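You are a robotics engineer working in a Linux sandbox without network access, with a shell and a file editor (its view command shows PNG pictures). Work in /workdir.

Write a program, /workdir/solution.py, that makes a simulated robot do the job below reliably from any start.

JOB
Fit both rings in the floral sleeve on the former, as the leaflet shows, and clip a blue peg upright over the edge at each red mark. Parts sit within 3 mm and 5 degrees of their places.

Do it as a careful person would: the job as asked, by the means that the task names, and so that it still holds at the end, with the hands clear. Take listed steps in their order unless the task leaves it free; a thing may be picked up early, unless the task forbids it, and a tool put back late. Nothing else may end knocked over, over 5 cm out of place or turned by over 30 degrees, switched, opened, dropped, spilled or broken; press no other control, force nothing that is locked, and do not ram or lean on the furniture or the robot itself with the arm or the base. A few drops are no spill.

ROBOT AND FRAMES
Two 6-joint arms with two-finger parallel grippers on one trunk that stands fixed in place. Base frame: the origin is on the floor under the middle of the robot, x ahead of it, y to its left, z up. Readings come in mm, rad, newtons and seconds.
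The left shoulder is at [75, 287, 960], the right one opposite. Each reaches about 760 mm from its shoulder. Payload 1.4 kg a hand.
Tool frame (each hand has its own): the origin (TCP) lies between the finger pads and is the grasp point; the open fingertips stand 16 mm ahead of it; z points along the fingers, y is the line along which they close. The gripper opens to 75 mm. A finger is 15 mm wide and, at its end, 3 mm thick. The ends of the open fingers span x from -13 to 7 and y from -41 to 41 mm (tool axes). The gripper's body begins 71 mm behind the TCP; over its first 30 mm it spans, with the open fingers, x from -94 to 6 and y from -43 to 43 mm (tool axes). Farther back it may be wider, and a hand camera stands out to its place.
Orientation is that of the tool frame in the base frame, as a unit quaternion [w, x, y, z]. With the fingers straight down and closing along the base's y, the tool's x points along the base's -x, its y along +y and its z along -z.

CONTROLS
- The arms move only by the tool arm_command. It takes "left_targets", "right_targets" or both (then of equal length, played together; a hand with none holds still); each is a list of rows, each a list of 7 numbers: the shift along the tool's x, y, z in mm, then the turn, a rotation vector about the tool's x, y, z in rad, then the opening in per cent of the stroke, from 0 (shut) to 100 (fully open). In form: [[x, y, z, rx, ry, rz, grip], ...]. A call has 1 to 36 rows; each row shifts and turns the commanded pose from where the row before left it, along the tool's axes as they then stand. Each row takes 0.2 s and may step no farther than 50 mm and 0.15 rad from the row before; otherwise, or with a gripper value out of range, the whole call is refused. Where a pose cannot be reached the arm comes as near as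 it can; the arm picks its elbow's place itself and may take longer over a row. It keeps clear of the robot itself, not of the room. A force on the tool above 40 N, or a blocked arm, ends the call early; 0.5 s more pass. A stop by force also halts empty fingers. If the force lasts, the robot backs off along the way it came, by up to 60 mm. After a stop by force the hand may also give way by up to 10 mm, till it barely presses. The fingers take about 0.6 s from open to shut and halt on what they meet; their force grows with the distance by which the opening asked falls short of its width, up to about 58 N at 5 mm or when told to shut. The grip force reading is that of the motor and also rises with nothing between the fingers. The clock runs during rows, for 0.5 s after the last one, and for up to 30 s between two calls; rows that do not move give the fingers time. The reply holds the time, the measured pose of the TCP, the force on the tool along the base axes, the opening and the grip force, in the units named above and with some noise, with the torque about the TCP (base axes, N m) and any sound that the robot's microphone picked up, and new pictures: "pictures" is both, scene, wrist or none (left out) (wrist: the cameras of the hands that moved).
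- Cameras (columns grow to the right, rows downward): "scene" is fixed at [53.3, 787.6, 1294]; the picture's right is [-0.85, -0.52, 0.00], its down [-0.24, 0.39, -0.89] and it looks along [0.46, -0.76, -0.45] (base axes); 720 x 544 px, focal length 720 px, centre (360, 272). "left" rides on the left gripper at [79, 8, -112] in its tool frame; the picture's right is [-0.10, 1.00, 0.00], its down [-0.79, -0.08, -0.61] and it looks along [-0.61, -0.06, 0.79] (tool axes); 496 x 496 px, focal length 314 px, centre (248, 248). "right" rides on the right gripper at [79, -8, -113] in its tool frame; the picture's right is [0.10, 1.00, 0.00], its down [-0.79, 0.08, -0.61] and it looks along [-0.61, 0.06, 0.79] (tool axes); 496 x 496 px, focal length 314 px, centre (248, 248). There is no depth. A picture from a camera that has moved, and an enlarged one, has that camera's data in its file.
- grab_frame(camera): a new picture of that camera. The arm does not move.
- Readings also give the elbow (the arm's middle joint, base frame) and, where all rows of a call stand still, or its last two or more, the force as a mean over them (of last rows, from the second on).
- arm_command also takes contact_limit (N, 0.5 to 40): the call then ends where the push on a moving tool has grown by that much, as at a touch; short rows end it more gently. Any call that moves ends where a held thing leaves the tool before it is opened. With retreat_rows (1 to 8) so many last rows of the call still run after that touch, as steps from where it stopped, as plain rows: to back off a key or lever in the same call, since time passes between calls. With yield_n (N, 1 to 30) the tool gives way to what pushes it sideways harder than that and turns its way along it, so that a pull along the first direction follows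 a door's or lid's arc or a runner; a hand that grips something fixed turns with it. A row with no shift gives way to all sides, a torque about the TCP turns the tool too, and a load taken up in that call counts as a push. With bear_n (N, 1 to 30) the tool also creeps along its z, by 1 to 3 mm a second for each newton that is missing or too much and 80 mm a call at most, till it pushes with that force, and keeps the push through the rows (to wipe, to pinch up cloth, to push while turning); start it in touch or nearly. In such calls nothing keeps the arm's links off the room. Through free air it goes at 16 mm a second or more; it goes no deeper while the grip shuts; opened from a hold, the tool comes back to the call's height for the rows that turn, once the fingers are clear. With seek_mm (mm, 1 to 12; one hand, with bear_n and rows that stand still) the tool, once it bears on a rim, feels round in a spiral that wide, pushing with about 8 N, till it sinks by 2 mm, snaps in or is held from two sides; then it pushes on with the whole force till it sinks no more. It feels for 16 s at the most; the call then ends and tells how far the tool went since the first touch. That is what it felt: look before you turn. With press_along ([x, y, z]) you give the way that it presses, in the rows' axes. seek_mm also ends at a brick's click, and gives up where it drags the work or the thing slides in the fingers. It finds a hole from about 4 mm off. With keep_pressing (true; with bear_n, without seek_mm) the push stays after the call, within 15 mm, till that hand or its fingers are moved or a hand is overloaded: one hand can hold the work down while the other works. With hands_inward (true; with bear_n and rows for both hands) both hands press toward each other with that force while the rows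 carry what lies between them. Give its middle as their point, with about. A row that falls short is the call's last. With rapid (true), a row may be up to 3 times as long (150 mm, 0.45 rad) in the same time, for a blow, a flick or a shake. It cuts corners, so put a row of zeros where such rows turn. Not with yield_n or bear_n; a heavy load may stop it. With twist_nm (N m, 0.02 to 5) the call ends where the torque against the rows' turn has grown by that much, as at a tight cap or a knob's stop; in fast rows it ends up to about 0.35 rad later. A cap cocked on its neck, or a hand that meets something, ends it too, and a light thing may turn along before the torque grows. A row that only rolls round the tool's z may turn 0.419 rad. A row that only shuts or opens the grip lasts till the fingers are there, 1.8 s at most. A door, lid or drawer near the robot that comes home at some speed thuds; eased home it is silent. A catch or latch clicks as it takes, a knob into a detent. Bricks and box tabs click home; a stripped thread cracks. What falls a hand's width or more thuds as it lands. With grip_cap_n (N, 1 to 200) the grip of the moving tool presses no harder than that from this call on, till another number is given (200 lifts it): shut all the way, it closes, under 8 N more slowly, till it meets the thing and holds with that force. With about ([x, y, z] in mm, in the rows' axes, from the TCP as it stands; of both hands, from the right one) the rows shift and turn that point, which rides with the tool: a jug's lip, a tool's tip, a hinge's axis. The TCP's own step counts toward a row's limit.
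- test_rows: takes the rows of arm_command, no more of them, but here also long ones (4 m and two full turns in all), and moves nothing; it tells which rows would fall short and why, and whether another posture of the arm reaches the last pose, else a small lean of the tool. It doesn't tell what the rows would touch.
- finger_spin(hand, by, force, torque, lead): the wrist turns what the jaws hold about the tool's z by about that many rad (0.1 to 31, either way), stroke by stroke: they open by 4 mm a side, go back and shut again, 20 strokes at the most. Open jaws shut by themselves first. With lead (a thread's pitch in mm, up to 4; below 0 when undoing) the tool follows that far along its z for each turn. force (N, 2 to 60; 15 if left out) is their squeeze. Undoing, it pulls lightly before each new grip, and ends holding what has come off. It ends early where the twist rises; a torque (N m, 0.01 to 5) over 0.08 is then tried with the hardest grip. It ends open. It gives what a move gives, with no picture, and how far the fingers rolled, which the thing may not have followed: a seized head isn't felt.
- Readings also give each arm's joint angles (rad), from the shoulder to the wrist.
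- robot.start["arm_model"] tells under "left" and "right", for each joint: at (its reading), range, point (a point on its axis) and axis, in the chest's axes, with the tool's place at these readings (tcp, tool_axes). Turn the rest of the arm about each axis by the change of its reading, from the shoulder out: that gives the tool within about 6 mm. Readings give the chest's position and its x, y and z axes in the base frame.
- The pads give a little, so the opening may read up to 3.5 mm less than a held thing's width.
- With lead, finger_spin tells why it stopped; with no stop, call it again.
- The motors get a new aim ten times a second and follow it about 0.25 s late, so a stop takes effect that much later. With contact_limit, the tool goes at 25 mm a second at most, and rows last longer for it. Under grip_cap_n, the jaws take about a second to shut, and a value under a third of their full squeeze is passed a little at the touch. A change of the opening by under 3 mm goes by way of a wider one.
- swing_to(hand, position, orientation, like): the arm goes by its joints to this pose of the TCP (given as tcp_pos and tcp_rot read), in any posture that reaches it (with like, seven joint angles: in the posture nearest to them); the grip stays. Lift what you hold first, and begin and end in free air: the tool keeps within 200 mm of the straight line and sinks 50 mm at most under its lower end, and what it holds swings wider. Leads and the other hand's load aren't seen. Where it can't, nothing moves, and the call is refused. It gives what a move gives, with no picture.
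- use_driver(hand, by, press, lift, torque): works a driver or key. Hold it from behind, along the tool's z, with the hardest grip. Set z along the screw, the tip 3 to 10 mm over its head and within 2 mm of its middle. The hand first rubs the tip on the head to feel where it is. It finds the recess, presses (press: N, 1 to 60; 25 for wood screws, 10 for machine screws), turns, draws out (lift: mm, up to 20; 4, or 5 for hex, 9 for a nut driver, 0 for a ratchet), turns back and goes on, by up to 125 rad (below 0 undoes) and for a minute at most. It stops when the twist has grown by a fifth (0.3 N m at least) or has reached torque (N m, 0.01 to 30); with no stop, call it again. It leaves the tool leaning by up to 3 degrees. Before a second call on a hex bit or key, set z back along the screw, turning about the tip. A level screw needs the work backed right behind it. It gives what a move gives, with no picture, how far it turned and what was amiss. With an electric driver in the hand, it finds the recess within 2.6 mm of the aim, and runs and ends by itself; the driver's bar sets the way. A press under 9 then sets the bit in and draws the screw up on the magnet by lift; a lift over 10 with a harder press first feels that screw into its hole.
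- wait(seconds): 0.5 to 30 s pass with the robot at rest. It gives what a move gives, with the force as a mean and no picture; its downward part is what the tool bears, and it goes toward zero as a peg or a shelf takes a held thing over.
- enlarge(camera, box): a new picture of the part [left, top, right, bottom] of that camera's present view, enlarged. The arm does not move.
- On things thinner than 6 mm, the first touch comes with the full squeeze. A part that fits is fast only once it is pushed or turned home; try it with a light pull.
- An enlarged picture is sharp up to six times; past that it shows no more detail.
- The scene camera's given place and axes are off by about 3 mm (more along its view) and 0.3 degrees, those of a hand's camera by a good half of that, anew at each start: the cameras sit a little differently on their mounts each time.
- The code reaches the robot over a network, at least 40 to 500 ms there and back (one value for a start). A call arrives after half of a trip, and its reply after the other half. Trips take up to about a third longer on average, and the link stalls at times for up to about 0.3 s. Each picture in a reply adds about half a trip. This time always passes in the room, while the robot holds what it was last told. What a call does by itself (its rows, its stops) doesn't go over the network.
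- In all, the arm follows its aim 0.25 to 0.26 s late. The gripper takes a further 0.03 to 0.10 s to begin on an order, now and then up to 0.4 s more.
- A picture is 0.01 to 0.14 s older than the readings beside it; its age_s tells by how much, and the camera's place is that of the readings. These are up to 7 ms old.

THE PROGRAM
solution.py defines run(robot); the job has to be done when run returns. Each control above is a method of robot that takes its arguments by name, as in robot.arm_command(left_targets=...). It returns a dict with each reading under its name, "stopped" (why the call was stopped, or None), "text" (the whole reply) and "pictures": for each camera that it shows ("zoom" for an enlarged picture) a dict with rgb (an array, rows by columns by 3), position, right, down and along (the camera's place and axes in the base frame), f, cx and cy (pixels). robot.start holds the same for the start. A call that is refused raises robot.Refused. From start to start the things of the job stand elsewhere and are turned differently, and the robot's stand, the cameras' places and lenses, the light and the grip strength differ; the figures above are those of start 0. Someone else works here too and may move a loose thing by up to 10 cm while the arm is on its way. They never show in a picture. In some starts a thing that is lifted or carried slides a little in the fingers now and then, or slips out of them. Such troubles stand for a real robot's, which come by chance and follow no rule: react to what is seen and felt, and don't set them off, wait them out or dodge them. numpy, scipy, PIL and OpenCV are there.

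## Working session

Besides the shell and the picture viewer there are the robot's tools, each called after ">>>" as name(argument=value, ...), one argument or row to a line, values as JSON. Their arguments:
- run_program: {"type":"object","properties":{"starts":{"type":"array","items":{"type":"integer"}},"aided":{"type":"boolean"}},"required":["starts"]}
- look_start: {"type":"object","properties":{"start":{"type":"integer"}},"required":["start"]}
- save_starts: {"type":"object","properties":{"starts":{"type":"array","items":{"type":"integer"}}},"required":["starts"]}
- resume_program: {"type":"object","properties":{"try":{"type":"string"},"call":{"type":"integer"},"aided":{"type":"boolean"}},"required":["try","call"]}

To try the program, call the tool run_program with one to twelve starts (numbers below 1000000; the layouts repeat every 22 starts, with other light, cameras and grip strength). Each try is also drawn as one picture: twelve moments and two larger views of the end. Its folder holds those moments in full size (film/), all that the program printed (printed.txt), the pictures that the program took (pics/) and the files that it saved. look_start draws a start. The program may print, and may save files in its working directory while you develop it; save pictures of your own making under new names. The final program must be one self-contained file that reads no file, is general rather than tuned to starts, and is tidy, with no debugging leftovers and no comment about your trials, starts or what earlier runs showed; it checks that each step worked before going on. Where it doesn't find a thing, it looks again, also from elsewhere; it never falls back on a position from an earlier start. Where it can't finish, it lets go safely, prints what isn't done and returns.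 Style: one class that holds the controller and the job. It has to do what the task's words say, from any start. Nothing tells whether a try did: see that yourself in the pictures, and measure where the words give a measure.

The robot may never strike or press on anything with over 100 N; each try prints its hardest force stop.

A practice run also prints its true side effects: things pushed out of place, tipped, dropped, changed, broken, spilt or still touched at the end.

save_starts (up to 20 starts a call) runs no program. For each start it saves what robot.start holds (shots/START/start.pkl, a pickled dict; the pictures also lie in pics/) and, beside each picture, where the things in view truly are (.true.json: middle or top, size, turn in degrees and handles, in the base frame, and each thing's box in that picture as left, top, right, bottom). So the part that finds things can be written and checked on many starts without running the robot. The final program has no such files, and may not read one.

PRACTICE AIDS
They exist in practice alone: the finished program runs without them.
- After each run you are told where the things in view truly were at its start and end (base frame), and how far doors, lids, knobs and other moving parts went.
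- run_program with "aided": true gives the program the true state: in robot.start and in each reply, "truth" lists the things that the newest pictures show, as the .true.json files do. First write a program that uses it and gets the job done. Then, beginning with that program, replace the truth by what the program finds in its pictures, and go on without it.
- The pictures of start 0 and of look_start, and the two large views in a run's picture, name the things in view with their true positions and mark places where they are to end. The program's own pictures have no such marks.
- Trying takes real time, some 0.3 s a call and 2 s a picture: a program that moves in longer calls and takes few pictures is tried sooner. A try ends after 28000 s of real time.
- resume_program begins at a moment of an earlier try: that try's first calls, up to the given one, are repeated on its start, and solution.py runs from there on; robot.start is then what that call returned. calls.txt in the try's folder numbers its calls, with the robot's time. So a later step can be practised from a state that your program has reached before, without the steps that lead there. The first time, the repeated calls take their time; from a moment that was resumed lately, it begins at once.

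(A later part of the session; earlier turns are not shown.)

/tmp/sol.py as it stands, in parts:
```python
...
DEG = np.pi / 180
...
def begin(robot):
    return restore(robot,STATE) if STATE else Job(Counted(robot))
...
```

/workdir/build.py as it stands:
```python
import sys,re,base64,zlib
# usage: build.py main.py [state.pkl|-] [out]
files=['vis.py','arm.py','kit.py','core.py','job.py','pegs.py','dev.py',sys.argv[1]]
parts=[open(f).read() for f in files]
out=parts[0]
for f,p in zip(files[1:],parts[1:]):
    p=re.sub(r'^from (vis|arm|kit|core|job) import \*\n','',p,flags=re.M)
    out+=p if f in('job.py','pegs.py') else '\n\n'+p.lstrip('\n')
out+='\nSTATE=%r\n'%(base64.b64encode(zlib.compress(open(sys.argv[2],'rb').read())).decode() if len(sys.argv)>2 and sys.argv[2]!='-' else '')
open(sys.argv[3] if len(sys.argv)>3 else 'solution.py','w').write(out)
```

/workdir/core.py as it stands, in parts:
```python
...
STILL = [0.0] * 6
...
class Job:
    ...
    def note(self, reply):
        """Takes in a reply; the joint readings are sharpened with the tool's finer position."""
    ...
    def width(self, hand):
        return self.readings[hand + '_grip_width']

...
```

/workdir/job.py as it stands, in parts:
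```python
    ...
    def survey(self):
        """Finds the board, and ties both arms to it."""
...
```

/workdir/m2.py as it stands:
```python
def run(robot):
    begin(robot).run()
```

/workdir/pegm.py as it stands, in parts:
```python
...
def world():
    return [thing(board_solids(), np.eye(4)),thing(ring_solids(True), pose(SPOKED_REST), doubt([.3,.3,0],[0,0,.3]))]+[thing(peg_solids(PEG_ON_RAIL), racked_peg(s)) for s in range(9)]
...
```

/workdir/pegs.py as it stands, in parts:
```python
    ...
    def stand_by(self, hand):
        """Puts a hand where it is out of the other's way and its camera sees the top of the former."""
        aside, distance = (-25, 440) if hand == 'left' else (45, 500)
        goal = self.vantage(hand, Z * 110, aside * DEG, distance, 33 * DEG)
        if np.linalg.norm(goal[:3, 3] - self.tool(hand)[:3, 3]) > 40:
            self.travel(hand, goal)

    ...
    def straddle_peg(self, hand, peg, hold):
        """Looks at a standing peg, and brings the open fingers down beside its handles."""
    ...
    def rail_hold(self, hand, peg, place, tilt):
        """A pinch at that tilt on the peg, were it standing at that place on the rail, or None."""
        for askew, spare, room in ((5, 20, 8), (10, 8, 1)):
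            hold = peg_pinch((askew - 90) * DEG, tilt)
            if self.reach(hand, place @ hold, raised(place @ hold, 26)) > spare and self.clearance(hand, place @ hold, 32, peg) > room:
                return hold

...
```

>>> run_program(
  starts=[0,1,3,11,14,2],
  aided=true,
)

```text
start 0: the program ran to its end; ended at 854 s after 628 calls; force stops 0; side effects: none; picture: runs/033_start0/film.png
truly, at the start (base frame, mm): plain ring middle [529.0, 385.0, 767.0], turned -90.0 degrees; floral sleeve middle [634.0, 230.0, 807.0], turned -90.0 degrees; spoked ring middle [629.0, -200.0, 773.0], turned -90.0 degrees; blue peg middle [462.0, -96.0, 806.0], turned 0.0 degrees; blue peg middle [462.0, -127.0, 806.0], turned 0.0 degrees; blue peg middle [462.0, -158.0, 806.0], turned 0.0 degrees; blue peg middle [462.0, -189.0, 806.0], turned 0.0 degrees; blue peg middle [462.0, -220.0, 806.0], turned 0.0 degrees; blue peg middle [462.0, -251.0, 806.0], turned 0.0 degrees; blue peg middle [462.0, -282.0, 806.0], turned 0.0 degrees; blue peg middle [462.0, -313.0, 806.0], turned 0.0 degrees; blue peg middle [462.0, -344.0, 806.0], turned 0.0 degrees; blue peg lever middle [454.0, -344.0, 803.0], turned to 9.7 degrees (shut 0.0, open 15.0); blue peg lever middle [454.0, -313.0, 803.0], turned to 9.7 degrees (shut 0.0, open 15.0); blue peg lever middle [454.0, -282.0, 803.0], turned to 9.7 degrees (shut 0.0, open 15.0); blue peg lever middle [454.0, -251.0, 803.0], turned to 9.7 degrees (shut 0.0, open 15.0)
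truly, at the end (base frame, mm): plain ring middle [635.0, 40.0, 775.0], turned -149.0 degrees; floral sleeve middle [635.0, 39.0, 842.0], turned -130.0 degrees; spoked ring middle [635.0, 41.0, 888.0], turned -91.0 degrees; blue peg middle [577.0, -10.0, 921.0], turned -113.0 degrees; blue peg middle [708.0, 12.0, 923.0], turned 4.0 degrees; blue peg middle [623.0, 118.0, 914.0], turned -106.0 degrees; blue peg middle [576.0, 91.0, 903.0], turned 11.0 degrees; blue peg middle [676.0, 108.0, 921.0], turned -141.0 degrees; blue peg middle [710.0, 66.0, 921.0], turned -161.0 degrees; blue peg middle [622.0, -35.0, 922.0], turned -82.0 degrees; blue peg middle [558.0, 40.0, 921.0], turned 132.0 degrees; blue peg lever middle [582.0, 86.0, 901.0], turned to 10.1 degrees (shut 0.0, open 15.0); blue peg lever middle [565.0, 40.0, 918.0], turned to 2.4 degrees (shut 0.0, open 15.0); blue peg lever middle [624.0, 110.0, 912.0], turned to 7.0 degrees (shut 0.0, open 15.0); blue peg lever middle [582.0, -6.0, 917.0], turned to 2.5 degrees (shut 0.0, open 15.0); blue peg lever middle [672.0, 102.0, 917.0], turned to 2.2 degrees (shut 0.0, open 15.0)
truly, parts that move: blue peg lever turns from 0 (shut) to 15 (open) degrees: 9.7 at the start, 9.6 to 9.7 on the way, 9.6 at the end; blue peg lever turns from 0 (shut) to 15 (open) degrees: 9.7 at the start, 9.5 to 9.7 on the way, 9.5 at the end; blue peg lever turns from 0 (shut) to 15 (open) degrees: 9.7 at the start, 9.5 to 9.7 on the way, 9.5 at the end; blue peg lever turns from 0 (shut) to 15 (open) degrees: 9.7 at the start, 9.5 to 9.7 on the way, 9.5 at the end; blue peg lever turns from 0 (shut) to 15 (open) degrees: 9.7 at the start, 9.5 to 9.7 on the way, 9.5 at the end; blue peg lever turns from 0 (shut) to 15 (open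) degrees: 9.7 at the start, 9.5 to 9.7 on the way, 9.5 at the end; blue peg lever turns from 0 (shut) to 15 (open) degrees: 9.7 at the start, 9.5 to 9.7 on the way, 9.5 at the end; blue peg lever turns from 0 (shut) to 15 (open) degrees: 9.7 at the start, 9.5 to 9.7 on the way, 9.5 at the end
Not done: the sleeve is not in its place; the peg at mark 5 sits amiss; the peg at mark 6 sits amiss; the peg at mark 7 sits amiss; the peg at mark 8 sits amiss; the peg at mark 2 sits amiss.

start 1: the program ran to its end; ended at 512 s after 459 calls; force stops 0; side effects: none; picture: runs/033_start1/film.png
truly, at the start (base frame, mm): plain ring middle [579.0, 285.0, 767.0], turned -90.0 degrees; floral sleeve middle [684.0, 130.0, 807.0], turned -90.0 degrees; spoked ring middle [679.0, -300.0, 773.0], turned -90.0 degrees; blue peg middle [512.0, -196.0, 806.0], turned 0.0 degrees; blue peg middle [512.0, -227.0, 806.0], turned 0.0 degrees; blue peg middle [512.0, -258.0, 806.0], turned 0.0 degrees; blue peg middle [512.0, -289.0, 806.0], turned 0.0 degrees; blue peg middle [512.0, -320.0, 806.0], turned 0.0 degrees; blue peg middle [512.0, -351.0, 806.0], turned 0.0 degrees; blue peg middle [512.0, -382.0, 806.0], turned 0.0 degrees; blue peg middle [512.0, -413.0, 806.0], turned 0.0 degrees; blue peg middle [512.0, -444.0, 806.0], turned 0.0 degrees; blue peg lever middle [504.0, -444.0, 803.0], turned to 9.7 degrees (shut 0.0, open 15.0); blue peg lever middle [504.0, -413.0, 803.0], turned to 9.7 degrees (shut 0.0, open 15.0); blue peg lever middle [504.0, -382.0, 803.0], turned to 9.7 degrees (shut 0.0, open 15.0); blue peg lever middle [504.0, -351.0, 803.0], turned to 9.7 degrees (shut 0.0, open 15.0)
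truly, at the end (base frame, mm): plain ring middle [683.0, -59.0, 775.0], turned -91.0 degrees; floral sleeve middle [680.0, -59.0, 836.0], turned -81.0 degrees; spoked ring middle [683.0, -59.0, 889.0], turned -41.0 degrees; blue peg middle [512.0, -196.0, 807.0], turned 0.0 degrees; blue peg middle [512.0, -227.0, 807.0], turned 0.0 degrees; blue peg middle [656.0, 14.0, 910.0], turned 110.0 degrees; blue peg middle [711.0, 14.0, 909.0], turned -134.0 degrees; blue peg middle [751.0, -20.0, 909.0], turned -170.0 degrees; blue peg middle [760.0, -74.0, 909.0], turned -173.0 degrees; blue peg middle [733.0, -120.0, 909.0], turned 174.0 degrees; blue peg middle [682.0, -137.0, 912.0], turned 171.0 degrees; blue peg middle [634.0, -120.0, 914.0], turned 162.0 degrees; blue peg lever middle [658.0, 6.0, 907.0], turned to 10.5 degrees (shut 0.0, open 15.0); blue peg lever middle [708.0, 7.0, 906.0], turned to 9.6 degrees (shut 0.0, open 15.0); blue peg lever middle [504.0, -227.0, 805.0], turned to 9.1 degrees (shut 0.0, open 15.0); blue peg lever middle [744.0, -23.0, 907.0], turned to 8.6 degrees (shut 0.0, open 15.0)
truly, parts that move: blue peg lever turns from 0 (shut) to 15 (open) degrees: 9.7 at the start, 9.6 to 9.7 on the way, 9.6 at the end; blue peg lever turns from 0 (shut) to 15 (open) degrees: 9.7 at the start, 9.5 to 9.7 on the way, 9.5 at the end; blue peg lever turns from 0 (shut) to 15 (open) degrees: 9.7 at the start, 9.5 to 9.7 on the way, 9.5 at the end; blue peg lever turns from 0 (shut) to 15 (open) degrees: 9.7 at the start, 9.5 to 9.7 on the way, 9.5 at the end; blue peg lever turns from 0 (shut) to 15 (open) degrees: 9.7 at the start, 9.5 to 9.7 on the way, 9.5 at the end; blue peg lever turns from 0 (shut) to 15 (open) degrees: 9.7 at the start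, 9.5 to 9.7 on the way, 9.5 at the end; blue peg lever turns from 0 (shut) to 15 (open) degrees: 9.7 at the start, 9.6 to 9.7 on the way, 9.6 at the end; blue peg lever turns from 0 (shut) to 15 (open) degrees: 9.7 at the start, 9.6 to 9.7 on the way, 9.6 at the end
turn_former: the fingers do not get down beside the post
turn_former: the fingers do not get down beside the post
turn_former: the fingers do not get down beside the post
turn_former: the fingers do not get down beside the post
The job is given up.
Not done: the sleeve is not in its place; the peg at mark 5 sits amiss; the peg at mark 6 sits amiss; mark 3 has no peg; mark 4 has no peg.

start 3: the program ran to its end; ended at 635 s after 565 calls; force stops 0; side effects: none; picture: runs/033_start3/film.png
truly, at the start (base frame, mm): plain ring middle [429.0, 235.0, 767.0], turned -90.0 degrees; floral sleeve middle [534.0, 80.0, 807.0], turned -90.0 degrees; spoked ring middle [529.0, -350.0, 773.0], turned -90.0 degrees; blue peg middle [362.0, -246.0, 806.0], turned 0.0 degrees; blue peg middle [362.0, -277.0, 806.0], turned 0.0 degrees; blue peg middle [362.0, -308.0, 806.0], turned 0.0 degrees; blue peg middle [362.0, -339.0, 806.0], turned 0.0 degrees; blue peg middle [362.0, -370.0, 806.0], turned 0.0 degrees; blue peg middle [362.0, -401.0, 806.0], turned 0.0 degrees; blue peg middle [362.0, -432.0, 806.0], turned 0.0 degrees; blue peg middle [362.0, -463.0, 806.0], turned 0.0 degrees; blue peg middle [362.0, -494.0, 806.0], turned 0.0 degrees; blue peg lever middle [354.0, -339.0, 803.0], turned to 9.7 degrees (shut 0.0, open 15.0); blue peg lever middle [354.0, -308.0, 803.0], turned to 9.7 degrees (shut 0.0, open 15.0); blue peg lever middle [354.0, -370.0, 803.0], turned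 to 9.7 degrees (shut 0.0, open 15.0); blue peg lever middle [354.0, -277.0, 803.0], turned to 9.7 degrees (shut 0.0, open 15.0)
truly, at the end (base frame, mm): plain ring middle [535.0, -109.0, 775.0], turned -142.0 degrees; floral sleeve middle [535.0, -111.0, 842.0], turned -132.0 degrees; spoked ring middle [535.0, -109.0, 888.0], turned -91.0 degrees; blue peg middle [475.0, -60.0, 904.0], turned -35.0 degrees; blue peg middle [524.0, -32.0, 922.0], turned -23.0 degrees; blue peg middle [577.0, -42.0, 920.0], turned -111.0 degrees; blue peg middle [610.0, -85.0, 924.0], turned -89.0 degrees; blue peg middle [608.0, -139.0, 921.0], turned 63.0 degrees; blue peg middle [572.0, -178.0, 922.0], turned -38.0 degrees; blue peg middle [476.0, -158.0, 921.0], turned -122.0 degrees; blue peg middle [458.0, -107.0, 922.0], turned -138.0 degrees; blue peg lever middle [481.0, -65.0, 901.0], turned to 10.2 degrees (shut 0.0, open 15.0); blue peg lever middle [465.0, -107.0, 918.0], turned to 2.4 degrees (shut 0.0, open 15.0); blue peg lever middle [525.0, -38.0, 919.0], turned to 2.2 degrees (shut 0.0, open 15.0); blue peg lever middle [481.0, -154.0, 917.0], turned to 2.6 degrees (shut 0.0, open 15.0); blue peg lever middle [574.0, -48.0, 917.0], turned to 2.3 degrees (shut 0.0, open 15.0)
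truly, parts that move: blue peg lever turns from 0 (shut) to 15 (open) degrees: 9.7 at the start, 9.5 to 9.7 on the way, 9.5 at the end; blue peg lever turns from 0 (shut) to 15 (open) degrees: 9.7 at the start, 9.6 to 9.7 on the way, 9.6 at the end; blue peg lever turns from 0 (shut) to 15 (open) degrees: 9.7 at the start, 9.5 to 9.7 on the way, 9.5 at the end; blue peg lever turns from 0 (shut) to 15 (open) degrees: 9.7 at the start, 9.6 to 9.7 on the way, 9.6 at the end; blue peg lever turns from 0 (shut) to 15 (open) degrees: 9.7 at the start, 9.6 to 9.7 on the way, 9.6 at the end; blue peg lever turns from 0 (shut) to 15 (open) degrees: 9.6 at the start, 9.5 to 9.6 on the way, 9.5 at the end; blue peg lever turns from 0 (shut) to 15 (open) degrees: 9.6 at the start, 9.6 to 9.6 on the way, 9.6 at the end; blue peg lever turns from 0 (shut) to 15 (open) degrees: 9.6 at the start, 9.6 to 9.6 on the way, 9.6 at the end
Not done: the sleeve is not in its place; the peg at mark 5 sits amiss; the peg at mark 6 sits amiss; the peg at mark 8 sits amiss; the peg at mark 1 sits amiss.

start 11: the program ran to its end; ended at 726 s after 657 calls; force stops 0; side effects: none; picture: runs/033_start11/film.png
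truly, at the start (base frame, mm): plain ring middle [579.0, 385.0, 767.0], turned -90.0 degrees; floral sleeve middle [684.0, 230.0, 807.0], turned -90.0 degrees; spoked ring middle [679.0, -200.0, 773.0], turned -90.0 degrees; blue peg middle [512.0, -96.0, 806.0], turned 0.0 degrees; blue peg middle [512.0, -127.0, 806.0], turned 0.0 degrees; blue peg middle [512.0, -158.0, 806.0], turned 0.0 degrees; blue peg middle [512.0, -189.0, 806.0], turned 0.0 degrees; blue peg middle [512.0, -220.0, 806.0], turned 0.0 degrees; blue peg middle [512.0, -251.0, 806.0], turned 0.0 degrees; blue peg middle [512.0, -282.0, 806.0], turned 0.0 degrees; blue peg middle [512.0, -313.0, 806.0], turned 0.0 degrees; blue peg middle [512.0, -344.0, 806.0], turned 0.0 degrees; blue peg lever middle [504.0, -96.0, 803.0], turned to 9.7 degrees (shut 0.0, open 15.0); blue peg lever middle [504.0, -127.0, 803.0], turned to 9.7 degrees (shut 0.0, open 15.0); blue peg lever middle [504.0, -344.0, 803.0], turned to 9.7 degrees (shut 0.0, open 15.0); blue peg lever middle [504.0, -313.0, 803.0], turned to 9.7 degrees (shut 0.0, open 15.0)
truly, at the end (base frame, mm): plain ring middle [684.0, 41.0, 775.0], turned -148.0 degrees; floral sleeve middle [684.0, 43.0, 837.0], turned -130.0 degrees; spoked ring middle [684.0, 41.0, 888.0], turned -91.0 degrees; blue peg middle [624.0, -9.0, 911.0], turned 119.0 degrees; blue peg middle [757.0, 12.0, 910.0], turned -160.0 degrees; blue peg middle [567.0, 212.0, 755.0], turned -57.0 degrees; blue peg middle [625.0, 92.0, 907.0], turned 75.0 degrees; blue peg middle [726.0, 107.0, 914.0], turned 6.0 degrees; blue peg middle [758.0, 67.0, 913.0], turned -72.0 degrees; blue peg middle [722.0, -28.0, 912.0], turned 151.0 degrees; blue peg middle [670.0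, -36.0, 910.0], turned 147.0 degrees; blue peg middle [606.0, 39.0, 912.0], turned 93.0 degrees; blue peg lever middle [631.0, 87.0, 904.0], turned to 11.9 degrees (shut 0.0, open 15.0); blue peg lever middle [614.0, 39.0, 910.0], turned to 8.9 degrees (shut 0.0, open 15.0); blue peg lever middle [722.0, 101.0, 911.0], turned to 9.9 degrees (shut 0.0, open 15.0); blue peg lever middle [671.0, -28.0, 907.0], turned to 8.1 degrees (shut 0.0, open 15.0)
truly, parts that move: blue peg lever turns from 0 (shut) to 15 (open) degrees: 9.7 at the start, 9.5 to 9.7 on the way, 9.5 at the end; blue peg lever turns from 0 (shut) to 15 (open) degrees: 9.7 at the start, 9.5 to 9.7 on the way, 9.5 at the end; blue peg lever turns from 0 (shut) to 15 (open) degrees: 9.7 at the start, 9.5 to 9.7 on the way, 9.5 at the end; blue peg lever turns from 0 (shut) to 15 (open) degrees: 9.7 at the start, 9.5 to 9.7 on the way, 9.5 at the end; blue peg lever turns from 0 (shut) to 15 (open) degrees: 9.7 at the start, 9.5 to 9.7 on the way, 9.5 at the end; blue peg lever turns from 0 (shut) to 15 (open) degrees: 9.7 at the start, 9.5 to 9.7 on the way, 9.5 at the end; blue peg lever turns from 0 (shut) to 15 (open) degrees: 9.7 at the start, 9.6 to 9.7 on the way, 9.6 at the end; blue peg lever turns from 0 (shut) to 15 (open) degrees: 9.7 at the start, 9.6 to 9.7 on the way, 9.6 at the end
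Not done: the sleeve is not in its place; the peg at mark 7 sits amiss; the peg at mark 8 sits amiss.

start 14: the program ran to its end; ended at 894 s after 311 calls; force stops 1, the hardest at 40 N; side effects: none; picture: runs/033_start14/film.png
truly, at the start (base frame, mm): plain ring middle [579.0, 235.0, 767.0], turned -90.0 degrees; floral sleeve middle [684.0, 80.0, 807.0], turned -90.0 degrees; spoked ring middle [679.0, -350.0, 773.0], turned -90.0 degrees; blue peg middle [512.0, -246.0, 806.0], turned 0.0 degrees; blue peg middle [512.0, -277.0, 806.0], turned 0.0 degrees; blue peg middle [512.0, -308.0, 806.0], turned 0.0 degrees; blue peg middle [512.0, -339.0, 806.0], turned 0.0 degrees; blue peg middle [512.0, -370.0, 806.0], turned 0.0 degrees; blue peg middle [512.0, -401.0, 806.0], turned 0.0 degrees; blue peg middle [512.0, -432.0, 806.0], turned 0.0 degrees; blue peg middle [512.0, -463.0, 806.0], turned 0.0 degrees; blue peg middle [512.0, -494.0, 806.0], turned 0.0 degrees; blue peg lever middle [504.0, -494.0, 803.0], turned to 9.7 degrees (shut 0.0, open 15.0); blue peg lever middle [504.0, -463.0, 803.0], turned to 9.7 degrees (shut 0.0, open 15.0); blue peg lever middle [504.0, -432.0, 803.0], turned to 9.7 degrees (shut 0.0, open 15.0); blue peg lever middle [504.0, -401.0, 803.0], turned to 9.7 degrees (shut 0.0, open 15.0)
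truly, at the end (base frame, mm): floral sleeve middle [685.0, -113.0, 829.0], turned 152.0 degrees; spoked ring middle [685.0, -112.0, 889.0], turned -168.0 degrees; blue peg middle [512.0, -246.0, 806.0], turned 0.0 degrees; blue peg middle [512.0, -277.0, 806.0], turned 0.0 degrees; blue peg middle [512.0, -308.0, 806.0], turned 0.0 degrees; blue peg middle [512.0, -339.0, 806.0], turned 0.0 degrees; blue peg middle [512.0, -370.0, 806.0], turned 0.0 degrees; blue peg middle [512.0, -401.0, 806.0], turned 53.0 degrees; blue peg middle [512.0, -432.0, 806.0], turned 0.0 degrees; blue peg middle [512.0, -463.0, 806.0], turned 0.0 degrees; blue peg middle [667.0, -37.0, 905.0], turned 29.0 degrees; blue peg lever middle [669.0, -44.0, 902.0], turned to 9.3 degrees (shut 0.0, open 15.0); blue peg lever middle [504.0, -339.0, 804.0], turned to 9.4 degrees (shut 0.0, open 15.0); blue peg lever middle [504.0, -308.0, 804.0], turned to 9.4 degrees (shut 0.0, open 15.0); blue peg lever middle [504.0, -370.0, 804.0], turned to 9.4 degrees (shut 0.0, open 15.0); blue peg lever middle [504.0, -277.0, 804.0], turned to 9.4 degrees (shut 0.0, open 15.0)
truly, parts that move: blue peg lever turns from 0 (shut) to 15 (open) degrees: 9.7 at the start, 9.7 to 9.7 on the way, 9.7 at the end; blue peg lever turns from 0 (shut) to 15 (open) degrees: 9.7 at the start, 9.7 to 9.7 on the way, 9.7 at the end; blue peg lever turns from 0 (shut) to 15 (open) degrees: 9.7 at the start, 9.7 to 9.7 on the way, 9.7 at the end; blue peg lever turns from 0 (shut) to 15 (open) degrees: 9.7 at the start, 9.6 to 9.9 on the way, 9.6 at the end; blue peg lever turns from 0 (shut) to 15 (open) degrees: 9.7 at the start, 9.5 to 9.7 on the way, 9.5 at the end; blue peg lever turns from 0 (shut) to 15 (open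) degrees: 9.7 at the start, 9.5 to 9.7 on the way, 9.5 at the end; blue peg lever turns from 0 (shut) to 15 (open) degrees: 9.7 at the start, 9.6 to 9.7 on the way, 9.6 at the end; blue peg lever turns from 0 (shut) to 15 (open) degrees: 9.7 at the start, 9.5 to 9.7 on the way, 9.5 at the end
turn_former: it found no way there; nothing moved
turn_former: the fingers do not get down beside the post
turn_former: the fingers do not line up with the post
turn_former: the fingers do not line up with the post
The job is given up.
Not done: mark 1 has no peg; mark 2 has no peg; mark 3 has no peg; mark 4 has no peg; mark 6 has no peg; mark 7 has no peg; mark 8 has no peg; mark 9 has no peg.

start 2: the program ran to its end; ended at 669 s after 544 calls; force stops 0; side effects: none; picture: runs/033_start2/film.png
truly, at the start (base frame, mm): plain ring middle [529.0, 335.0, 767.0], turned -90.0 degrees; floral sleeve middle [634.0, 180.0, 807.0], turned -90.0 degrees; spoked ring middle [629.0, -250.0, 773.0], turned -90.0 degrees; blue peg middle [462.0, -146.0, 806.0], turned 0.0 degrees; blue peg middle [462.0, -177.0, 806.0], turned 0.0 degrees; blue peg middle [462.0, -208.0, 806.0], turned 0.0 degrees; blue peg middle [462.0, -239.0, 806.0], turned 0.0 degrees; blue peg middle [462.0, -270.0, 806.0], turned 0.0 degrees; blue peg middle [462.0, -301.0, 806.0], turned 0.0 degrees; blue peg middle [462.0, -332.0, 806.0], turned 0.0 degrees; blue peg middle [462.0, -363.0, 806.0], turned 0.0 degrees; blue peg middle [462.0, -394.0, 806.0], turned 0.0 degrees; blue peg lever middle [454.0, -394.0, 803.0], turned to 9.7 degrees (shut 0.0, open 15.0); blue peg lever middle [454.0, -363.0, 803.0], turned to 9.7 degrees (shut 0.0, open 15.0); blue peg lever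 middle [454.0, -332.0, 803.0], turned to 9.7 degrees (shut 0.0, open 15.0); blue peg lever middle [454.0, -146.0, 803.0], turned to 9.7 degrees (shut 0.0, open 15.0)
truly, at the end (base frame, mm): plain ring middle [635.0, -9.0, 775.0], turned -144.0 degrees; floral sleeve middle [634.0, -9.0, 832.0], turned -131.0 degrees; spoked ring middle [635.0, -10.0, 889.0], turned -91.0 degrees; blue peg middle [575.0, -60.0, 909.0], turned 33.0 degrees; blue peg middle [708.0, -36.0, 907.0], turned 83.0 degrees; blue peg middle [622.0, 68.0, 907.0], turned 58.0 degrees; blue peg middle [576.0, 42.0, 903.0], turned 65.0 degrees; blue peg middle [674.0, 58.0, 909.0], turned 93.0 degrees; blue peg middle [708.0, 17.0, 907.0], turned 90.0 degrees; blue peg middle [622.0, -86.0, 909.0], turned 68.0 degrees; blue peg middle [556.0, -10.0, 908.0], turned -110.0 degrees; blue peg lever middle [582.0, 37.0, 901.0], turned to 14.3 degrees (shut 0.0, open 15.0); blue peg lever middle [564.0, -10.0, 905.0], turned to 11.9 degrees (shut 0.0, open 15.0); blue peg lever middle [624.0, 60.0, 904.0], turned to 11.9 degrees (shut 0.0, open 15.0); blue peg lever middle [581.0, -55.0, 907.0], turned to 10.3 degrees (shut 0.0, open 15.0); blue peg lever middle [670.0, 51.0, 906.0], turned to 10.3 degrees (shut 0.0, open 15.0)
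truly, parts that move: blue peg lever turns from 0 (shut) to 15 (open) degrees: 9.7 at the start, 9.6 to 9.7 on the way, 9.6 at the end; blue peg lever turns from 0 (shut) to 15 (open) degrees: 9.7 at the start, 9.5 to 9.7 on the way, 9.5 at the end; blue peg lever turns from 0 (shut) to 15 (open) degrees: 9.7 at the start, 9.5 to 9.7 on the way, 9.5 at the end; blue peg lever turns from 0 (shut) to 15 (open) degrees: 9.7 at the start, 9.5 to 9.7 on the way, 9.5 at the end; blue peg lever turns from 0 (shut) to 15 (open) degrees: 9.7 at the start, 9.5 to 9.7 on the way, 9.5 at the end; blue peg lever turns from 0 (shut) to 15 (open) degrees: 9.7 at the start, 9.5 to 9.7 on the way, 9.5 at the end; blue peg lever turns from 0 (shut) to 15 (open) degrees: 9.7 at the start, 9.5 to 9.7 on the way, 9.5 at the end; blue peg lever turns from 0 (shut) to 15 (open) degrees: 9.7 at the start, 9.5 to 9.7 on the way, 9.5 at the end
Done.
```

```bash
cd /workdir && python3 build.py m2.py; cat > tl.py <<'EOF'
# timeline of sleeve height: prints step at which the true sleeve z changes
import sys,re
for run in sys.argv[1:]:
    print('==',run); step='';z=829;ev=[];last='';sunk=[]
    for l in open(f'runs/{run}/log.txt'):
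        if '#####' in l:
            if 'EXP' in l and 'EXP' not in step: print('  END',last.strip()[:150])
            step=l.split('#####')[1].strip()[:22]; sunk=[]
        elif 'SUNK' in l: sunk.append(re.search(r'up (\[[^]]*\])',l)[1])
        elif 'TRUE sleeve [' in l:
            n=float(re.search(r'sleeve \[[^,]*,[^,]*, ([0-9.]*)',l)[1]); last=l
            if abs(n-z)>1.5: print('  JUMP',l.split(']')[0],step,z,'->',n,sunk)
            elif n!=z: ev.append(f'{n-829:+.0f}@{step.replace("clip_peg","peg").replace("turn_former","turn")[:12]}')
            z=n
    print('  ',' | '.join(ev)); 
    if 'EXP' not in step: print('  END',last.strip()[:150])
EOF
python3 tl.py 033_start{0,1,3,11,14,2}
```

```text
== 033_start0
  JUMP [213 t281 clip_peg left 5 829.0 -> 831.0 ['[-0.7  0.2 -0.7]']
  JUMP [436 t614 clip_peg left 2 834.0 -> 840.0 ['[-0.   1.   2.1]', '[ 0.3  1.1 -1.5]', '[ 0.  -0.3 -0.8]', '[ 0.5  0.9 -0.3]']
  JUMP [468 t666 clip_peg right 3 840.0 -> 843.0 ['[ 0.5 -0.1  3.7]', '[0.8 0.5 0. ]']
  END [473 t672] TRUE sleeve [634.0, 37.0, 843.0] ring [635.  41. 888.] 0:+14.5 1:+8.5 2:+7.5 3:+5.5 4:+18.5 5:+19.5 6:+20.5 7:+18.5 8:+18.5
   +3@peg right 7 | +4@turn right 1 | +5@peg left 2 | +13@EXP 0 2.5 | +12@EXP 0 -2.5 | +13@EXP 0 -2.5 | +12@EXP -3 0 | +13@EXP -3 -2 | +12@EXP -5 -2 | +13@EXP -5 -2 | +12@EXP -5 2 | +13@EXP -5 2 | +12@EXP -9 0 | +13@EXP -9 0
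== 033_start1
  JUMP [342 t389 clip_peg right 0 830.0 -> 835.0 ['[-1.   0.1  2.7]', '[-1.5  0.3  0. ]']
   +1@turn left 0  | +7@turn right 1
  END [459 t512] TRUE sleeve [680.0, -59.0, 836.0] ring [683. -59. 889.] 0:+3.5 1:+4.5 4:+8.5 5:+6.5 6:+3.5 7:+3.5 8:+3.5
== 033_start3
  JUMP [366 t427 clip_peg right 1 830.0 -> 834.0 ['[-0.4  0.5 -0.5]']
  END [427 t509] TRUE sleeve [533.0, -108.0, 834.0] ring [ 535. -109.  888.] 0:+5.5 1:+4.5 2:+3.5 3:+5.5 4:+7.5 5:+5.5 6:+4.5 7:+3.5 8:+2.5
  JUMP [498 t574 EXP -3 -2 835.0 -> 837.0 ['[ 0.2  2.2 -0.9]']
  JUMP [508 t582 EXP -5 0 837.0 -> 842.0 ['[-1.1  0.2  0. ]']
   +1@turn left 0  | +6@EXP -3 0
== 033_start11
  END [511 t595] TRUE sleeve [684.0, 42.0, 833.0] ring [685.  40. 889.] 0:+3.5 1:+3.5 2:+2.5 3:+4.5 4:+3.5 5:+3.5 6:+1.5 7:+4.5 8:+3.5
  JUMP [597 t673 EXP -5 0 834.0 -> 836.0 ['[-2.   0.3 -0.5]']
   +1@turn left 0  | +2@turn right 1 | +3@turn left 1  | +4@peg left 2 | +5@EXP -3 0 | +8@EXP -9 0
== 033_start14
  JUMP [275 t810 turn_former left 2 2.1 829.0 -> 834.0 ['[-261.4   80.6 -142.9]']
  JUMP [294 t881 turn_former left 2 2.1 834.0 -> 829.0 ['[-261.4   80.6 -142.9]', '[-190.6   56.8  119.7]']
   
  END [311 t894] TRUE sleeve [685.0, -113.0, 829.0] ring [ 685. -112.  889.] 4:-0.5
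== 033_start2
  END [408 t531] TRUE sleeve [635.0, -8.0, 831.0] ring [635. -10. 889.] 0:+0.5 1:+1.5 2:+0.5 3:+0.5 4:+0.5 5:+2.5 6:+1.5 7:+3.5 8:+1.5
   +1@turn left 0  | +2@turn left 1  | +3@EXP -3 0
```

```bash
cd /workdir && for s in 3 11 2; do echo "== $s"; sed -n '/##### EXP/,$p' runs/033_start$s/log.txt | grep -E "TRUE|#####|reading error|peg placed|grip" | sed -e 's/TRUE sleeve//' -e 's/ring//' | cut -c1-150 | head -$([ $s = 3 ] && echo 44 || echo 0); done; sed -n '/##### EXP -5 0/,/##### EXP -5 -2/p' runs/033_start11/log.txt | grep -E "TRUE|#####|reading error|peg placed|grip" | cut -c1-160; sed -n '/##### EXP -9 0/,$p' runs/033_start11/log.txt | grep -E "TRUE|#####|reading error|peg placed|grip" | cut -c1-160
```

```text
== 3
[427 t509] ##### EXP 0 2.5
[430 t514]  [533.0, -108.0, 834.0]  [ 535. -109.  888.] 0:+5.5 1:+4.5 2:+3.5 3:+5.5 4:+7.5 5:+5.5 6:+4.5 7:+3.5 8:+2.5
[435 t519] grip 6.0 49.7
[438 t522]    reading error [-0.21 -0.35  0.64] [1.8, 0.8, 1.0]
[439 t522]  [533.0, -108.0, 834.0]  [ 535. -109.  888.] 0:+5.5 1:+4.5 2:+3.5 3:+5.5 4:+7.5 5:+5.5 6:+4.5 7:+3.5 8:+2.5
[443 t525]  [533.0, -108.0, 834.0]  [ 535. -109.  888.] 0:+5.5 1:+5.5 2:+3.5 3:+5.5 4:+7.5 5:+5.5 6:+4.5 7:+3.5 8:+2.5
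[443 t525] peg placed 3 [0.5  0.79 1.21] [ 1.26  0.45 -0.48] 51 0.94
[443 t525] ##### EXP 0 -2.5
[446 t528]  [533.0, -108.0, 834.0]  [ 535. -109.  888.] 0:+5.5 1:+5.5 2:+3.5 3:+5.5 4:+7.5 5:+5.5 6:+4.5 7:+3.5 8:+2.5
[449 t531] grip 6.3 49.6
[452 t534]    reading error [1.4  0.31 0.31] [1.6, 1.4, -0.1]
[453 t534]  [533.0, -108.0, 834.0]  [ 535. -109.  888.] 0:+5.5 1:+5.5 2:+4.5 3:+5.5 4:+7.5 5:+5.5 6:+4.5 7:+3.5 8:+2.5
[457 t538]  [533.0, -108.0, 834.0]  [ 535. -109.  888.] 0:+5.5 1:+5.5 2:+4.5 3:+5.5 4:+7.5 5:+5.5 6:+4.5 7:+3.5 8:+2.5
[457 t538] peg placed 3 [-1.71  2.06 -1.6 ] [ 0.43 -0.24  0.19] 50 0.96
[457 t538] ##### EXP -3 0
[460 t540]  [533.0, -108.0, 834.0]  [ 535. -109.  888.] 0:+5.5 1:+5.5 2:+4.5 3:+5.5 4:+7.5 5:+5.5 6:+4.5 7:+3.5 8:+2.5
[462 t543] grip 6.5 49.9
[464 t545]    reading error [ 0.6   0.18 -0.23] [0.9, 0.3, -0.2]
[465 t545]  [533.0, -108.0, 835.0]  [ 535. -109.  888.] 0:+5.5 1:+5.5 2:+4.5 3:+1.5 4:+7.5 5:+5.5 6:+4.5 7:+3.5 8:+2.5
[469 t548]  [533.0, -108.0, 835.0]  [ 535. -109.  888.] 0:+6.5 1:+5.5 2:+4.5 3:+1.5 4:+7.5 5:+5.5 6:+4.5 7:+3.5 8:+2.5
[469 t548] peg placed 3 [ 0.21  2.04 -4.44] [-0.24  0.64 -0.1 ] 52 0.92
[469 t548] ##### EXP -3 2
[472 t551]  [533.0, -108.0, 835.0]  [ 535. -109.  888.] 0:+6.5 1:+5.5 2:+4.5 3:+1.5 4:+7.5 5:+5.5 6:+4.5 7:+3.5 8:+2.5
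[476 t555] grip 6.5 50.0
[479 t558]    reading error [-0.09 -0.34  2.05] [2.5, -0.1, 0.1]
[480 t558]  [533.0, -108.0, 835.0]  [ 535. -109.  888.] 0:+6.5 1:+5.5 2:+4.5 3:+4.5 4:+7.5 5:+5.5 6:+4.5 7:+3.5 8:+2.5
[484 t561]  [533.0, -108.0, 835.0]  [ 535. -109.  888.] 0:+6.5 1:+5.5 2:+4.5 3:+4.5 4:+7.5 5:+5.5 6:+5.5 7:+3.5 8:+2.5
[484 t561] peg placed 3 [ 0.66  0.81 -0.36] [0.15 0.47 0.09] 52 0.94
[484 t561] ##### EXP -3 -2
[487 t564]  [533.0, -108.0, 835.0]  [ 535. -109.  888.] 0:+6.5 1:+5.5 2:+4.5 3:+4.5 4:+7.5 5:+5.5 6:+5.5 7:+3.5 8:+2.5
[490 t567] grip 6.4 49.7
[493 t570]    reading error [ 2.28 -0.25 -0.72] [1.1, 0.8, 0.5]
[494 t570]  [533.0, -108.0, 835.0]  [ 535. -109.  888.] 0:+6.5 1:+5.5 2:+4.5 3:+2.5 4:+8.5 5:+6.5 6:+5.5 7:+3.5 8:+2.5
[498 t574]  [534.0, -110.0, 837.0]  [ 535. -109.  888.] 0:+13.5 1:+7.5 2:+5.5 3:+2.5 4:+9.5 5:+8.5 6:+9.5 7:+8.5 8:+7.5
[498 t574] peg placed 3 [-0.51  1.59 -2.47] [-1.21 -1.44 -1.09] 50 0.9
[498 t574] ##### EXP -5 0
[501 t576]  [534.0, -110.0, 837.0]  [ 535. -109.  888.] 0:+13.5 1:+7.5 2:+5.5 3:+2.5 4:+9.5 5:+8.5 6:+9.5 7:+8.5 8:+7.5
[505 t580] grip 6.7 50.1
[507 t582]    reading error [0.21 1.13 0.06] [1.8, 1.1, 1.1]
[508 t582]  [533.0, -112.0, 842.0]  [ 535. -109.  888.] 0:+16.5 1:+8.5 2:+14.5 3:+0.5 4:+16.5 5:+16.5 6:+22.5 7:+16.5 8:+13.5
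[512 t586]  [535.0, -112.0, 842.0]  [ 535. -109.  888.] 0:+17.5 1:+12.5 2:+15.5 3:+0.5 4:+16.5 5:+15.5 6:+21.5 7:+16.5 8:+15.5
[512 t586] peg placed 3 [-0.58  1.88 -7.64] [ 0.42  2.42 -0.18] 52 0.87
[512 t586] ##### EXP -5 -2
[515 t589]  [535.0, -112.0, 842.0]  [ 535. -109.  888.] 0:+17.5 1:+12.5 2:+15.5 3:+0.5 4:+16.5 5:+15.5 6:+21.5 7:+16.5 8:+15.5
== 11
== 2
[585 t662] ##### EXP -5 0
[588 t664] TRUE sleeve [684.0, 43.0, 834.0] ring [684.  41. 888.] 0:+4.5 1:+5.5 2:+4.5 3:-0.5 4:+4.5 5:+3.5 6:+1.5 7:+4.5 8:+4.5
[590 t667] grip 4.6 51.0
[592 t670]    reading error [ 0.36  2.05 -0.49] [2.1, 2.0, 0.0]
[593 t670] TRUE sleeve [684.0, 43.0, 834.0] ring [684.  41. 888.] 0:+5.5 1:+5.5 2:+4.5 3:-1.5 4:+4.5 5:+3.5 6:+1.5 7:+3.5 8:+4.5
[597 t673] TRUE sleeve [684.0, 43.0, 836.0] ring [684.  41. 888.] 0:+6.5 1:+7.5 3:+1.5 4:+6.5 5:+5.5 6:+3.5 7:+5.5 8:+4.5
[597 t673] peg placed 3 [-0.58  2.37 -4.75] [-1.74 -0.8   0.07] 64 0.88
[597 t673] ##### EXP -5 -2
[645 t714] ##### EXP -9 0
[648 t717] TRUE sleeve [684.0, 43.0, 836.0] ring [684.  41. 888.] 0:+7.5 1:+8.5 3:+0.5 4:+6.5 5:+5.5 6:+3.5 7:+6.5 8:+4.5
[650 t719] grip 5.4 50.8
[652 t722]    reading error [ 0.14 -0.54  4.35] [2.5, 1.0, 1.1]
[653 t722] TRUE sleeve [684.0, 43.0, 836.0] ring [684.  41. 888.] 0:+7.5 1:+8.5 3:+0.5 4:+6.5 5:+5.5 6:+4.5 7:+6.5 8:+4.5
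[657 t725] TRUE sleeve [684.0, 43.0, 837.0] ring [684.  41. 888.] 0:+7.5 1:+8.5 3:+1.5 4:+6.5 5:+5.5 6:+4.5 7:+6.5 8:+4.5
[657 t725] peg placed 3 [ 0.04  0.89 -5.05] [-3.   -0.35 -0.39] 58 0.9
```

```bash
cd /workdir && show(){ echo "== $1"; awk -F'[][ ]' -v a=$2 -v b=$3 '$2>=a && $2<=b' runs/$1/log.txt | grep -vE "  L[0-9]" | sed -e 's/TRUE sleeve//' -e 's/ring//' | awk '{k=$0; sub(/^\[[^]]*\] /,"",k); if(k!=l) print; l=k}' | cut -c1-150; }; show 033_start0 206 214; show 033_start0 420 438; show 033_start1 332 343; show 033_start3 359 367
```

```text
== 033_start0
[207 t274]  [635.0, 40.0, 829.0]  [635.  41. 888.] 4:-1.5 5:+20.5
[208 t274] peg error 22 [-0.53 -0.19 -0.4 ] [-0.18  0.03 -0.39]
[209 t277] SUNK left ahead,side,up [-0.7  0.2 -0.7] [ 0.1 -0.4  0.4] spare 43 trail [ -0. -19.  12. -16.   2.   3.]
[213 t281]  [635.0, 41.0, 831.0]  [636.  41. 889.] 4:-3.5 5:+2.5
[214 t281] placed spoked [ 1.23 -0.6   1.48] 2.26 225 0.89
[214 t281] placed sleeve [ 0.2  -0.32 -0.37] 0.5 64 0.64
[214 t281] peg placed 5 [-0.06  0.86 -2.09] [ 0.66 -1.87 -3.73] 88 0.5
[214 t281] === saved before_clip_peg
[214 t281] ##### clip_peg right 6
== 033_start0
[423 t599]  [633.0, 41.0, 834.0]  [635.  40. 889.] 0:+3.5 1:+2.5 2:-0.5 4:+0.5 5:+4.5 6:+3.5 7:+1.5 8:+3.5
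[424 t599] placed spoked [-0.72 -0.19  0.57] 2.36 213 0.95
[424 t599] placed sleeve [-2.18 -0.88  4.14] 1.03 80 0.78
[424 t599] peg placed 2 [ 0.06  2.1  -2.8 ] [-0.29 -0.54 -2.26] 86 0.51
[427 t603]  [633.0, 41.0, 834.0]  [635.  40. 889.] 0:+3.5 1:+2.5 2:-0.5 4:+0.5 5:+4.5 6:+3.5 7:+1.5 8:+3.5
[428 t605]    settled 0 [1.4 0.  0.4] [ 0.1 -0.1 -0.1]
[429 t606] grip 6.5 57.3
[431 t608]    settled 2 [-1.6 -1.4  0.9] [-0.2 -0.1  0.2]
[432 t610] SUNK left ahead,side,up [ 0.5  0.9 -0.3] [ 0.7 -1.   0.1] spare 46 trail [  2. -16.   1.  -2.   1.   1.]
[436 t614]  [632.0, 40.0, 840.0]  [635.  41. 888.] 0:+6.5 1:+6.5 2:+7.5 4:+8.5 5:+15.5 6:+15.5 7:+8.5 8:+8.5
[437 t614] WIDE
[437 t614] placed spoked [ 0.3  -0.29 -1.25] 0.98 210 0.89
[437 t614] placed sleeve [ 0.89 -0.37  6.01] 1.28 69 0.77
[437 t614] peg placed 2 [ 0.54 -3.11  2.59] [ 1.71  0.96 -0.28] 88 0.69
[437 t614] === saved before_clip_peg
[437 t614] ##### clip_peg right 3
[438 t619] slide 3 -229.0 -280.0 -85.0 20.0
== 033_start1
[332 t379]  [682.0, -61.0, 830.0]  [683. -60. 888.] 0:+26.5 4:+0.5 5:+0.5 6:-0.5 7:+0.5 8:-0.5
[332 t379] peg error 22 [-2.34  0.61  3.7 ] [0.44 0.23 0.47]
[333 t380]    settled 1 [-0.2  0.6  1.1] [-0.4  0.4 -0.4]
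[335 t381]  [682.0, -61.0, 830.0]  [683. -60. 888.] 0:+20.5 4:+0.5 5:+0.5 6:-0.5 7:+0.5 8:-0.5
[335 t381] peg error 22 [ 0.04 -0.46 -1.46] [ 0.3  -0.17  0.28]
[336 t383] SUNK right ahead,side,up [-1.   0.1  2.7] [-0.4  0.6 -0.2] spare 35 trail [  1. -25.  24. -27.   2.   2.]
[337 t384]    settled 0 [-0.4 -1.3 -2.7] [-0.8  0.4 -0.3]
[338 t386] SUNK right ahead,side,up [-1.5  0.3  0. ] [-0.1  0.3 -0.3] spare 38 trail [  0. -17.   1.  -9.   2.   4.]
[342 t389]  [682.0, -63.0, 835.0]  [684. -60. 889.] 0:+4.5 4:+6.5 5:+4.5 6:+2.5 7:+2.5 8:+2.5
[343 t389] placed spoked [ 0.45  0.39 -0.11] 1.45 195 0.89
[343 t389] placed sleeve [ 0.53 -2.15  1.69] 0.31 66 0.77
[343 t389] peg placed 0 [0.92 0.58 2.79] [1.94 0.1  1.17] 82 0.94
== 033_start3
[359 t421]    settled 1 [-0.9  0.2 -1.8] [ 0.   0.1 -0.1]
[361 t422]  [532.0, -108.0, 830.0]  [ 533. -109.  888.] 0:+3.5 1:+26.5 4:+1.5 5:+0.5 6:+0.5 7:+0.5 8:+0.5
[361 t422] peg error 22 [ 0.85 -0.32  1.61] [-0.12 -0.08  0.11]
[362 t424] SUNK right ahead,side,up [-0.4  0.5 -0.5] [-0.1 -0.3 -0.2] spare 56 trail [  1. -19.  14. -16.   4.   1.]
[366 t427]  [531.0, -109.0, 834.0]  [ 533. -109.  888.] 0:+5.5 1:+4.5 4:+6.5 5:+5.5 6:+4.5 7:+3.5 8:+2.5
[366 t427] WIDE
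[367 t427]  [531.0, -109.0, 834.0]  [ 533. -109.  888.] 0:+5.5 1:+4.5 4:+6.5 5:+5.5 6:+4.5 7:+3.5 8:+2.5
[367 t427] placed spoked [-0.03 -0.17  0.38] 0.59 229 0.95
[367 t427] placed sleeve [-3.13  0.35  6.12] 1.7 115 0.79
[367 t427] peg placed 1 [ 0.72 -0.04  0.78] [0.49 0.01 2.95] 87 0.92
[367 t427] === saved before_turn_former
[367 t427] ##### turn_former left 1 2.09
```

```bash
cd /workdir && grep -n "STOP" runs/033_start14/log.txt | head -2; n=$(grep -n "STOP" runs/033_start14/log.txt | head -1 | cut -d: -f1); sed -n "$((n-12)),$((n+30))p" runs/033_start14/log.txt | grep -vE "^(right_|chest|left_ft|left_finger|left_elbow)" | cut -c1-170; tail -n +1 runs/033_start14/sends.txt | awk '$1>=262 && $1<=276' | cut -c1-170; grep "#####" runs/033_start14/log.txt
cat > mc.py <<'EOF'
def run(robot):
    j=begin(robot); hand='right'; arm=j.arms[hand]
    j.survey(); j.stand_by('left')
    j.straddle_peg(hand,8,j.rail_hold(hand,8,j.world[8].pose,50*DEG))
    def call(tag,rows,**o):
        t=j.readings['time_s']; r=j.note(j.robot.arm_command(right_targets=rows,**o))
        print(tag,o,'dt',round(r['time_s']-t,2),'w',j.width(hand),'F',r['right_finger_force'],[l for l in r['text'].split('\n') if not l.startswith(('left','right','time','chest'))])
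    for cap in (12,8,6,5,4,3,2,1):
        call('shut',[STILL+[0]],grip_cap_n=200)
        call(' cap',[STILL+[0]],grip_cap_n=cap)
        call(' more',[STILL+[0]]*3)
        call(' open',[STILL+[37]])
    call('shut',[STILL+[0]],grip_cap_n=200)
    for w in (3.1,6.2,9.3,12.4,15.5,18.6): call(f' to {w}',[STILL+[w/.75]])
    for n in (3,6,12):
        call('shut',[STILL+[0]]); call(f' ramp{n}',[STILL+[w/.75] for w in np.linspace(7,13,n)])
EOF
python3 build.py mc.py
```

```text
177:[269 t804] STOP time_s: 803.9
[185 t192] TRUE sleeve [685.0, -109.0, 829.0] ring [ 685. -108.  888.] 4:-1.5
[185 t192]   L58r sc0.65 [-0.1  0.8 -1.1][-0.1  0.1  0.3] former:58/0.98 sleeve:62/0.71 spoked:146/0.86 8:60/0.72
[185 t192] placed spoked [-0.5  -0.32  0.42] 0.38 146 0.86
[185 t192] placed sleeve [-1.05  0.15  0.39] 0.24 62 0.71
[185 t192] peg placed 4 [-0.8   1.25 -1.52] [-2.43  0.12  2.6 ] 60 0.72
[185 t192] === saved before_turn_former
[185 t192] ##### turn_former left 2 2.18
[186 t197] turn left 2 159.58 125.0 70.0
[189 t201] TRUE sleeve [685.0, -109.0, 829.0] ring [ 685. -108.  888.] 4:-1.5
[189 t201]   L59l sc0.69 [-0.2  0.   0.5][ 0.2  0.  -0. ] board:42/1.00 former:2/1.00 sleeve:90/0.96 spoked:38/0.97 8:63/0.63
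[189 t201]    settled 0 [-0.9  0.5 -3.4] [0.4 0.1 0.3]
[268 t803] SUNK left ahead,side,up [-261.4   80.6 -142.9] [ 0.2 -2.1  0.8] spare 301 trail [  3.  70. 530.  57.   7.   6.]
[269 t804] STOP time_s: 803.9
left_tcp_pos: [426.9, 72.9, 757.5]
left_tcp_rot: [0.593, 0.155, 0.783, -0.105]
left_contact_force: [1.4, 0.9, -1.4]
left_grip_width: 33.6
left_joint angles: [0.651, 0.927, 0.0, 2.512, -1.578, 1.84, 0.059]
left joints allow a turn about the tool's z of: [0.0, 0.0]
stops so far: 1, the hardest at 40 N
stopped in row 4 (left hand): the force on the tool passed its limit at 40 N (the readings are from after the stop); the commanded pose is now the measured one
[270 t804] TROUBLE it found no way there; nothing moved
[272 t806] turn left 2 159.58 125.0 70.0
[275 t810] TRUE sleeve [689.0, -115.0, 834.0] ring [ 692. -116.  893.] 4:+6.5
[275 t810]   L60l sc0.36 [ 1.4  1.1 -0.5][ 0.  -0.1  0.1] board:49/1.00 sleeve:102/0.44 spoked:15/0.60 8:55/0.07
[275 t810]   L61l sc0.53 [-1.7  6.  -3. ][-0.8 -0.1  0.2] board:49/0.94 sleeve:108/0.91 spoked:65/0.11 8:44/0.84
[275 t810] WIDE
[280 t815]    settled 5 [-1.3  2.6  7.4] [ 0.1 -0.4 -0.5]
[285 t850] SUNK left ahead,side,up [-190.6   56.8  119.7] [-11.1  37.9   0.1] spare 18 trail [   6.  314. -742.  417.    7.    4.]
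[291 t879]    settled 3 [-160.9   39.9 -144.6] [-4.1 35.3  2.8]
262 0 2840 756.6 0.65517 1.00893 3.05433 -1.53589 1.83721 0.0666 0.65174 0.93913 2.5239 -1.5932 1.8307 0.06089 8.0 -4.6 10.4 0.33 0.22 -0.05
263 0 2840 764.4 0.65517 1.00893 3.05433 -1.53589 1.83721 0.0666 0.65174 0.93913 2.5239 -1.5932 1.8307 0.06089 8.0 -5.1 10.7 0.38 0.22 -0.08
264 0 2840 772.1 0.65517 1.00893 3.05433 -1.53589 1.83721 0.0666 0.65174 0.93913 2.5239 -1.5932 1.8307 0.06089 8.7 -5.1 11.4 0.35 0.22 -0.04
265 0 2840 779.9 0.65517 1.00893 3.05433 -1.53589 1.83721 0.0666 0.65174 0.93913 2.5239 -1.5932 1.8307 0.06089 7.9 -6.1 11.7 0.36 0.24 -0.05
266 0 2840 787.9 0.65517 1.00893 3.05433 -1.53589 1.83721 0.0666 0.65174 0.93913 2.5239 -1.5932 1.8307 0.06089 7.4 -5.4 11.4 0.31 0.25 -0.08
267 0 2840 795.7 0.65517 1.00893 3.05433 -1.53589 1.83721 0.0666 0.65174 0.93913 2.5239 -1.5932 1.8307 0.06089 7.5 -4.5 11.1 0.33 0.21 -0.02
268 0 2840 802.6 0.65517 1.00893 3.05433 -1.53589 1.83721 0.0666 0.65174 0.93913 2.5239 -1.5932 1.8307 0.06089 7.8 -4.5 11.8 0.33 0.24 -0.06
269 0 43 803.9 0.64976 1.06343 1.05163 -0.19335 1.83645 0.07494 0.65096 0.92706 2.51188 -1.57815 1.8401 0.05902 1.4 0.9 -1.4 0.02 -0.05 0.0
271 0 9 804.7 0.65229 0.81013 2.55295 -1.50138 1.8393 0.05777 0.65095 0.9272 2.51183 -1.5781 1.84008 0.05903 -0.6 0.3 -0.6 -0.02 -0.04 -0.01
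272 0 2 805.7 0.65262 0.73289 2.57378 -1.44442 1.83673 0.05836 0.649 0.86749 2.53962 -1.55188 1.83773 0.05887 -0.2 -0.4 -1.8 -0.04 -0.02 0.02
273 0 15 809.4 0.65288 1.02738 0.99135 -0.1128 1.83886 0.07378 0.64824 1.02318 1.05282 -0.15849 1.83407 0.07161 -4.1 3.5 1.5 0.04 0.04 -0.05
276 0 2 811.7 0.66067 1.05386 0.98448 -0.11306 1.84412 0.07875 0.65721 1.0362 1.02923 -0.1556 1.85224 0.07175 -8.8 5.6 5.2 -0.03 0.02 -0.12
[0 t0] ##### survey
[9 t9] ##### fit_plain_ring
[63 t61] ##### fit_sleeve
[101 t98] ##### fit_spoked_ring
[140 t137] ##### turn_former right 2 2.79
[152 t154] ##### clip_peg right 4
[185 t192] ##### turn_former left 2 2.18
```

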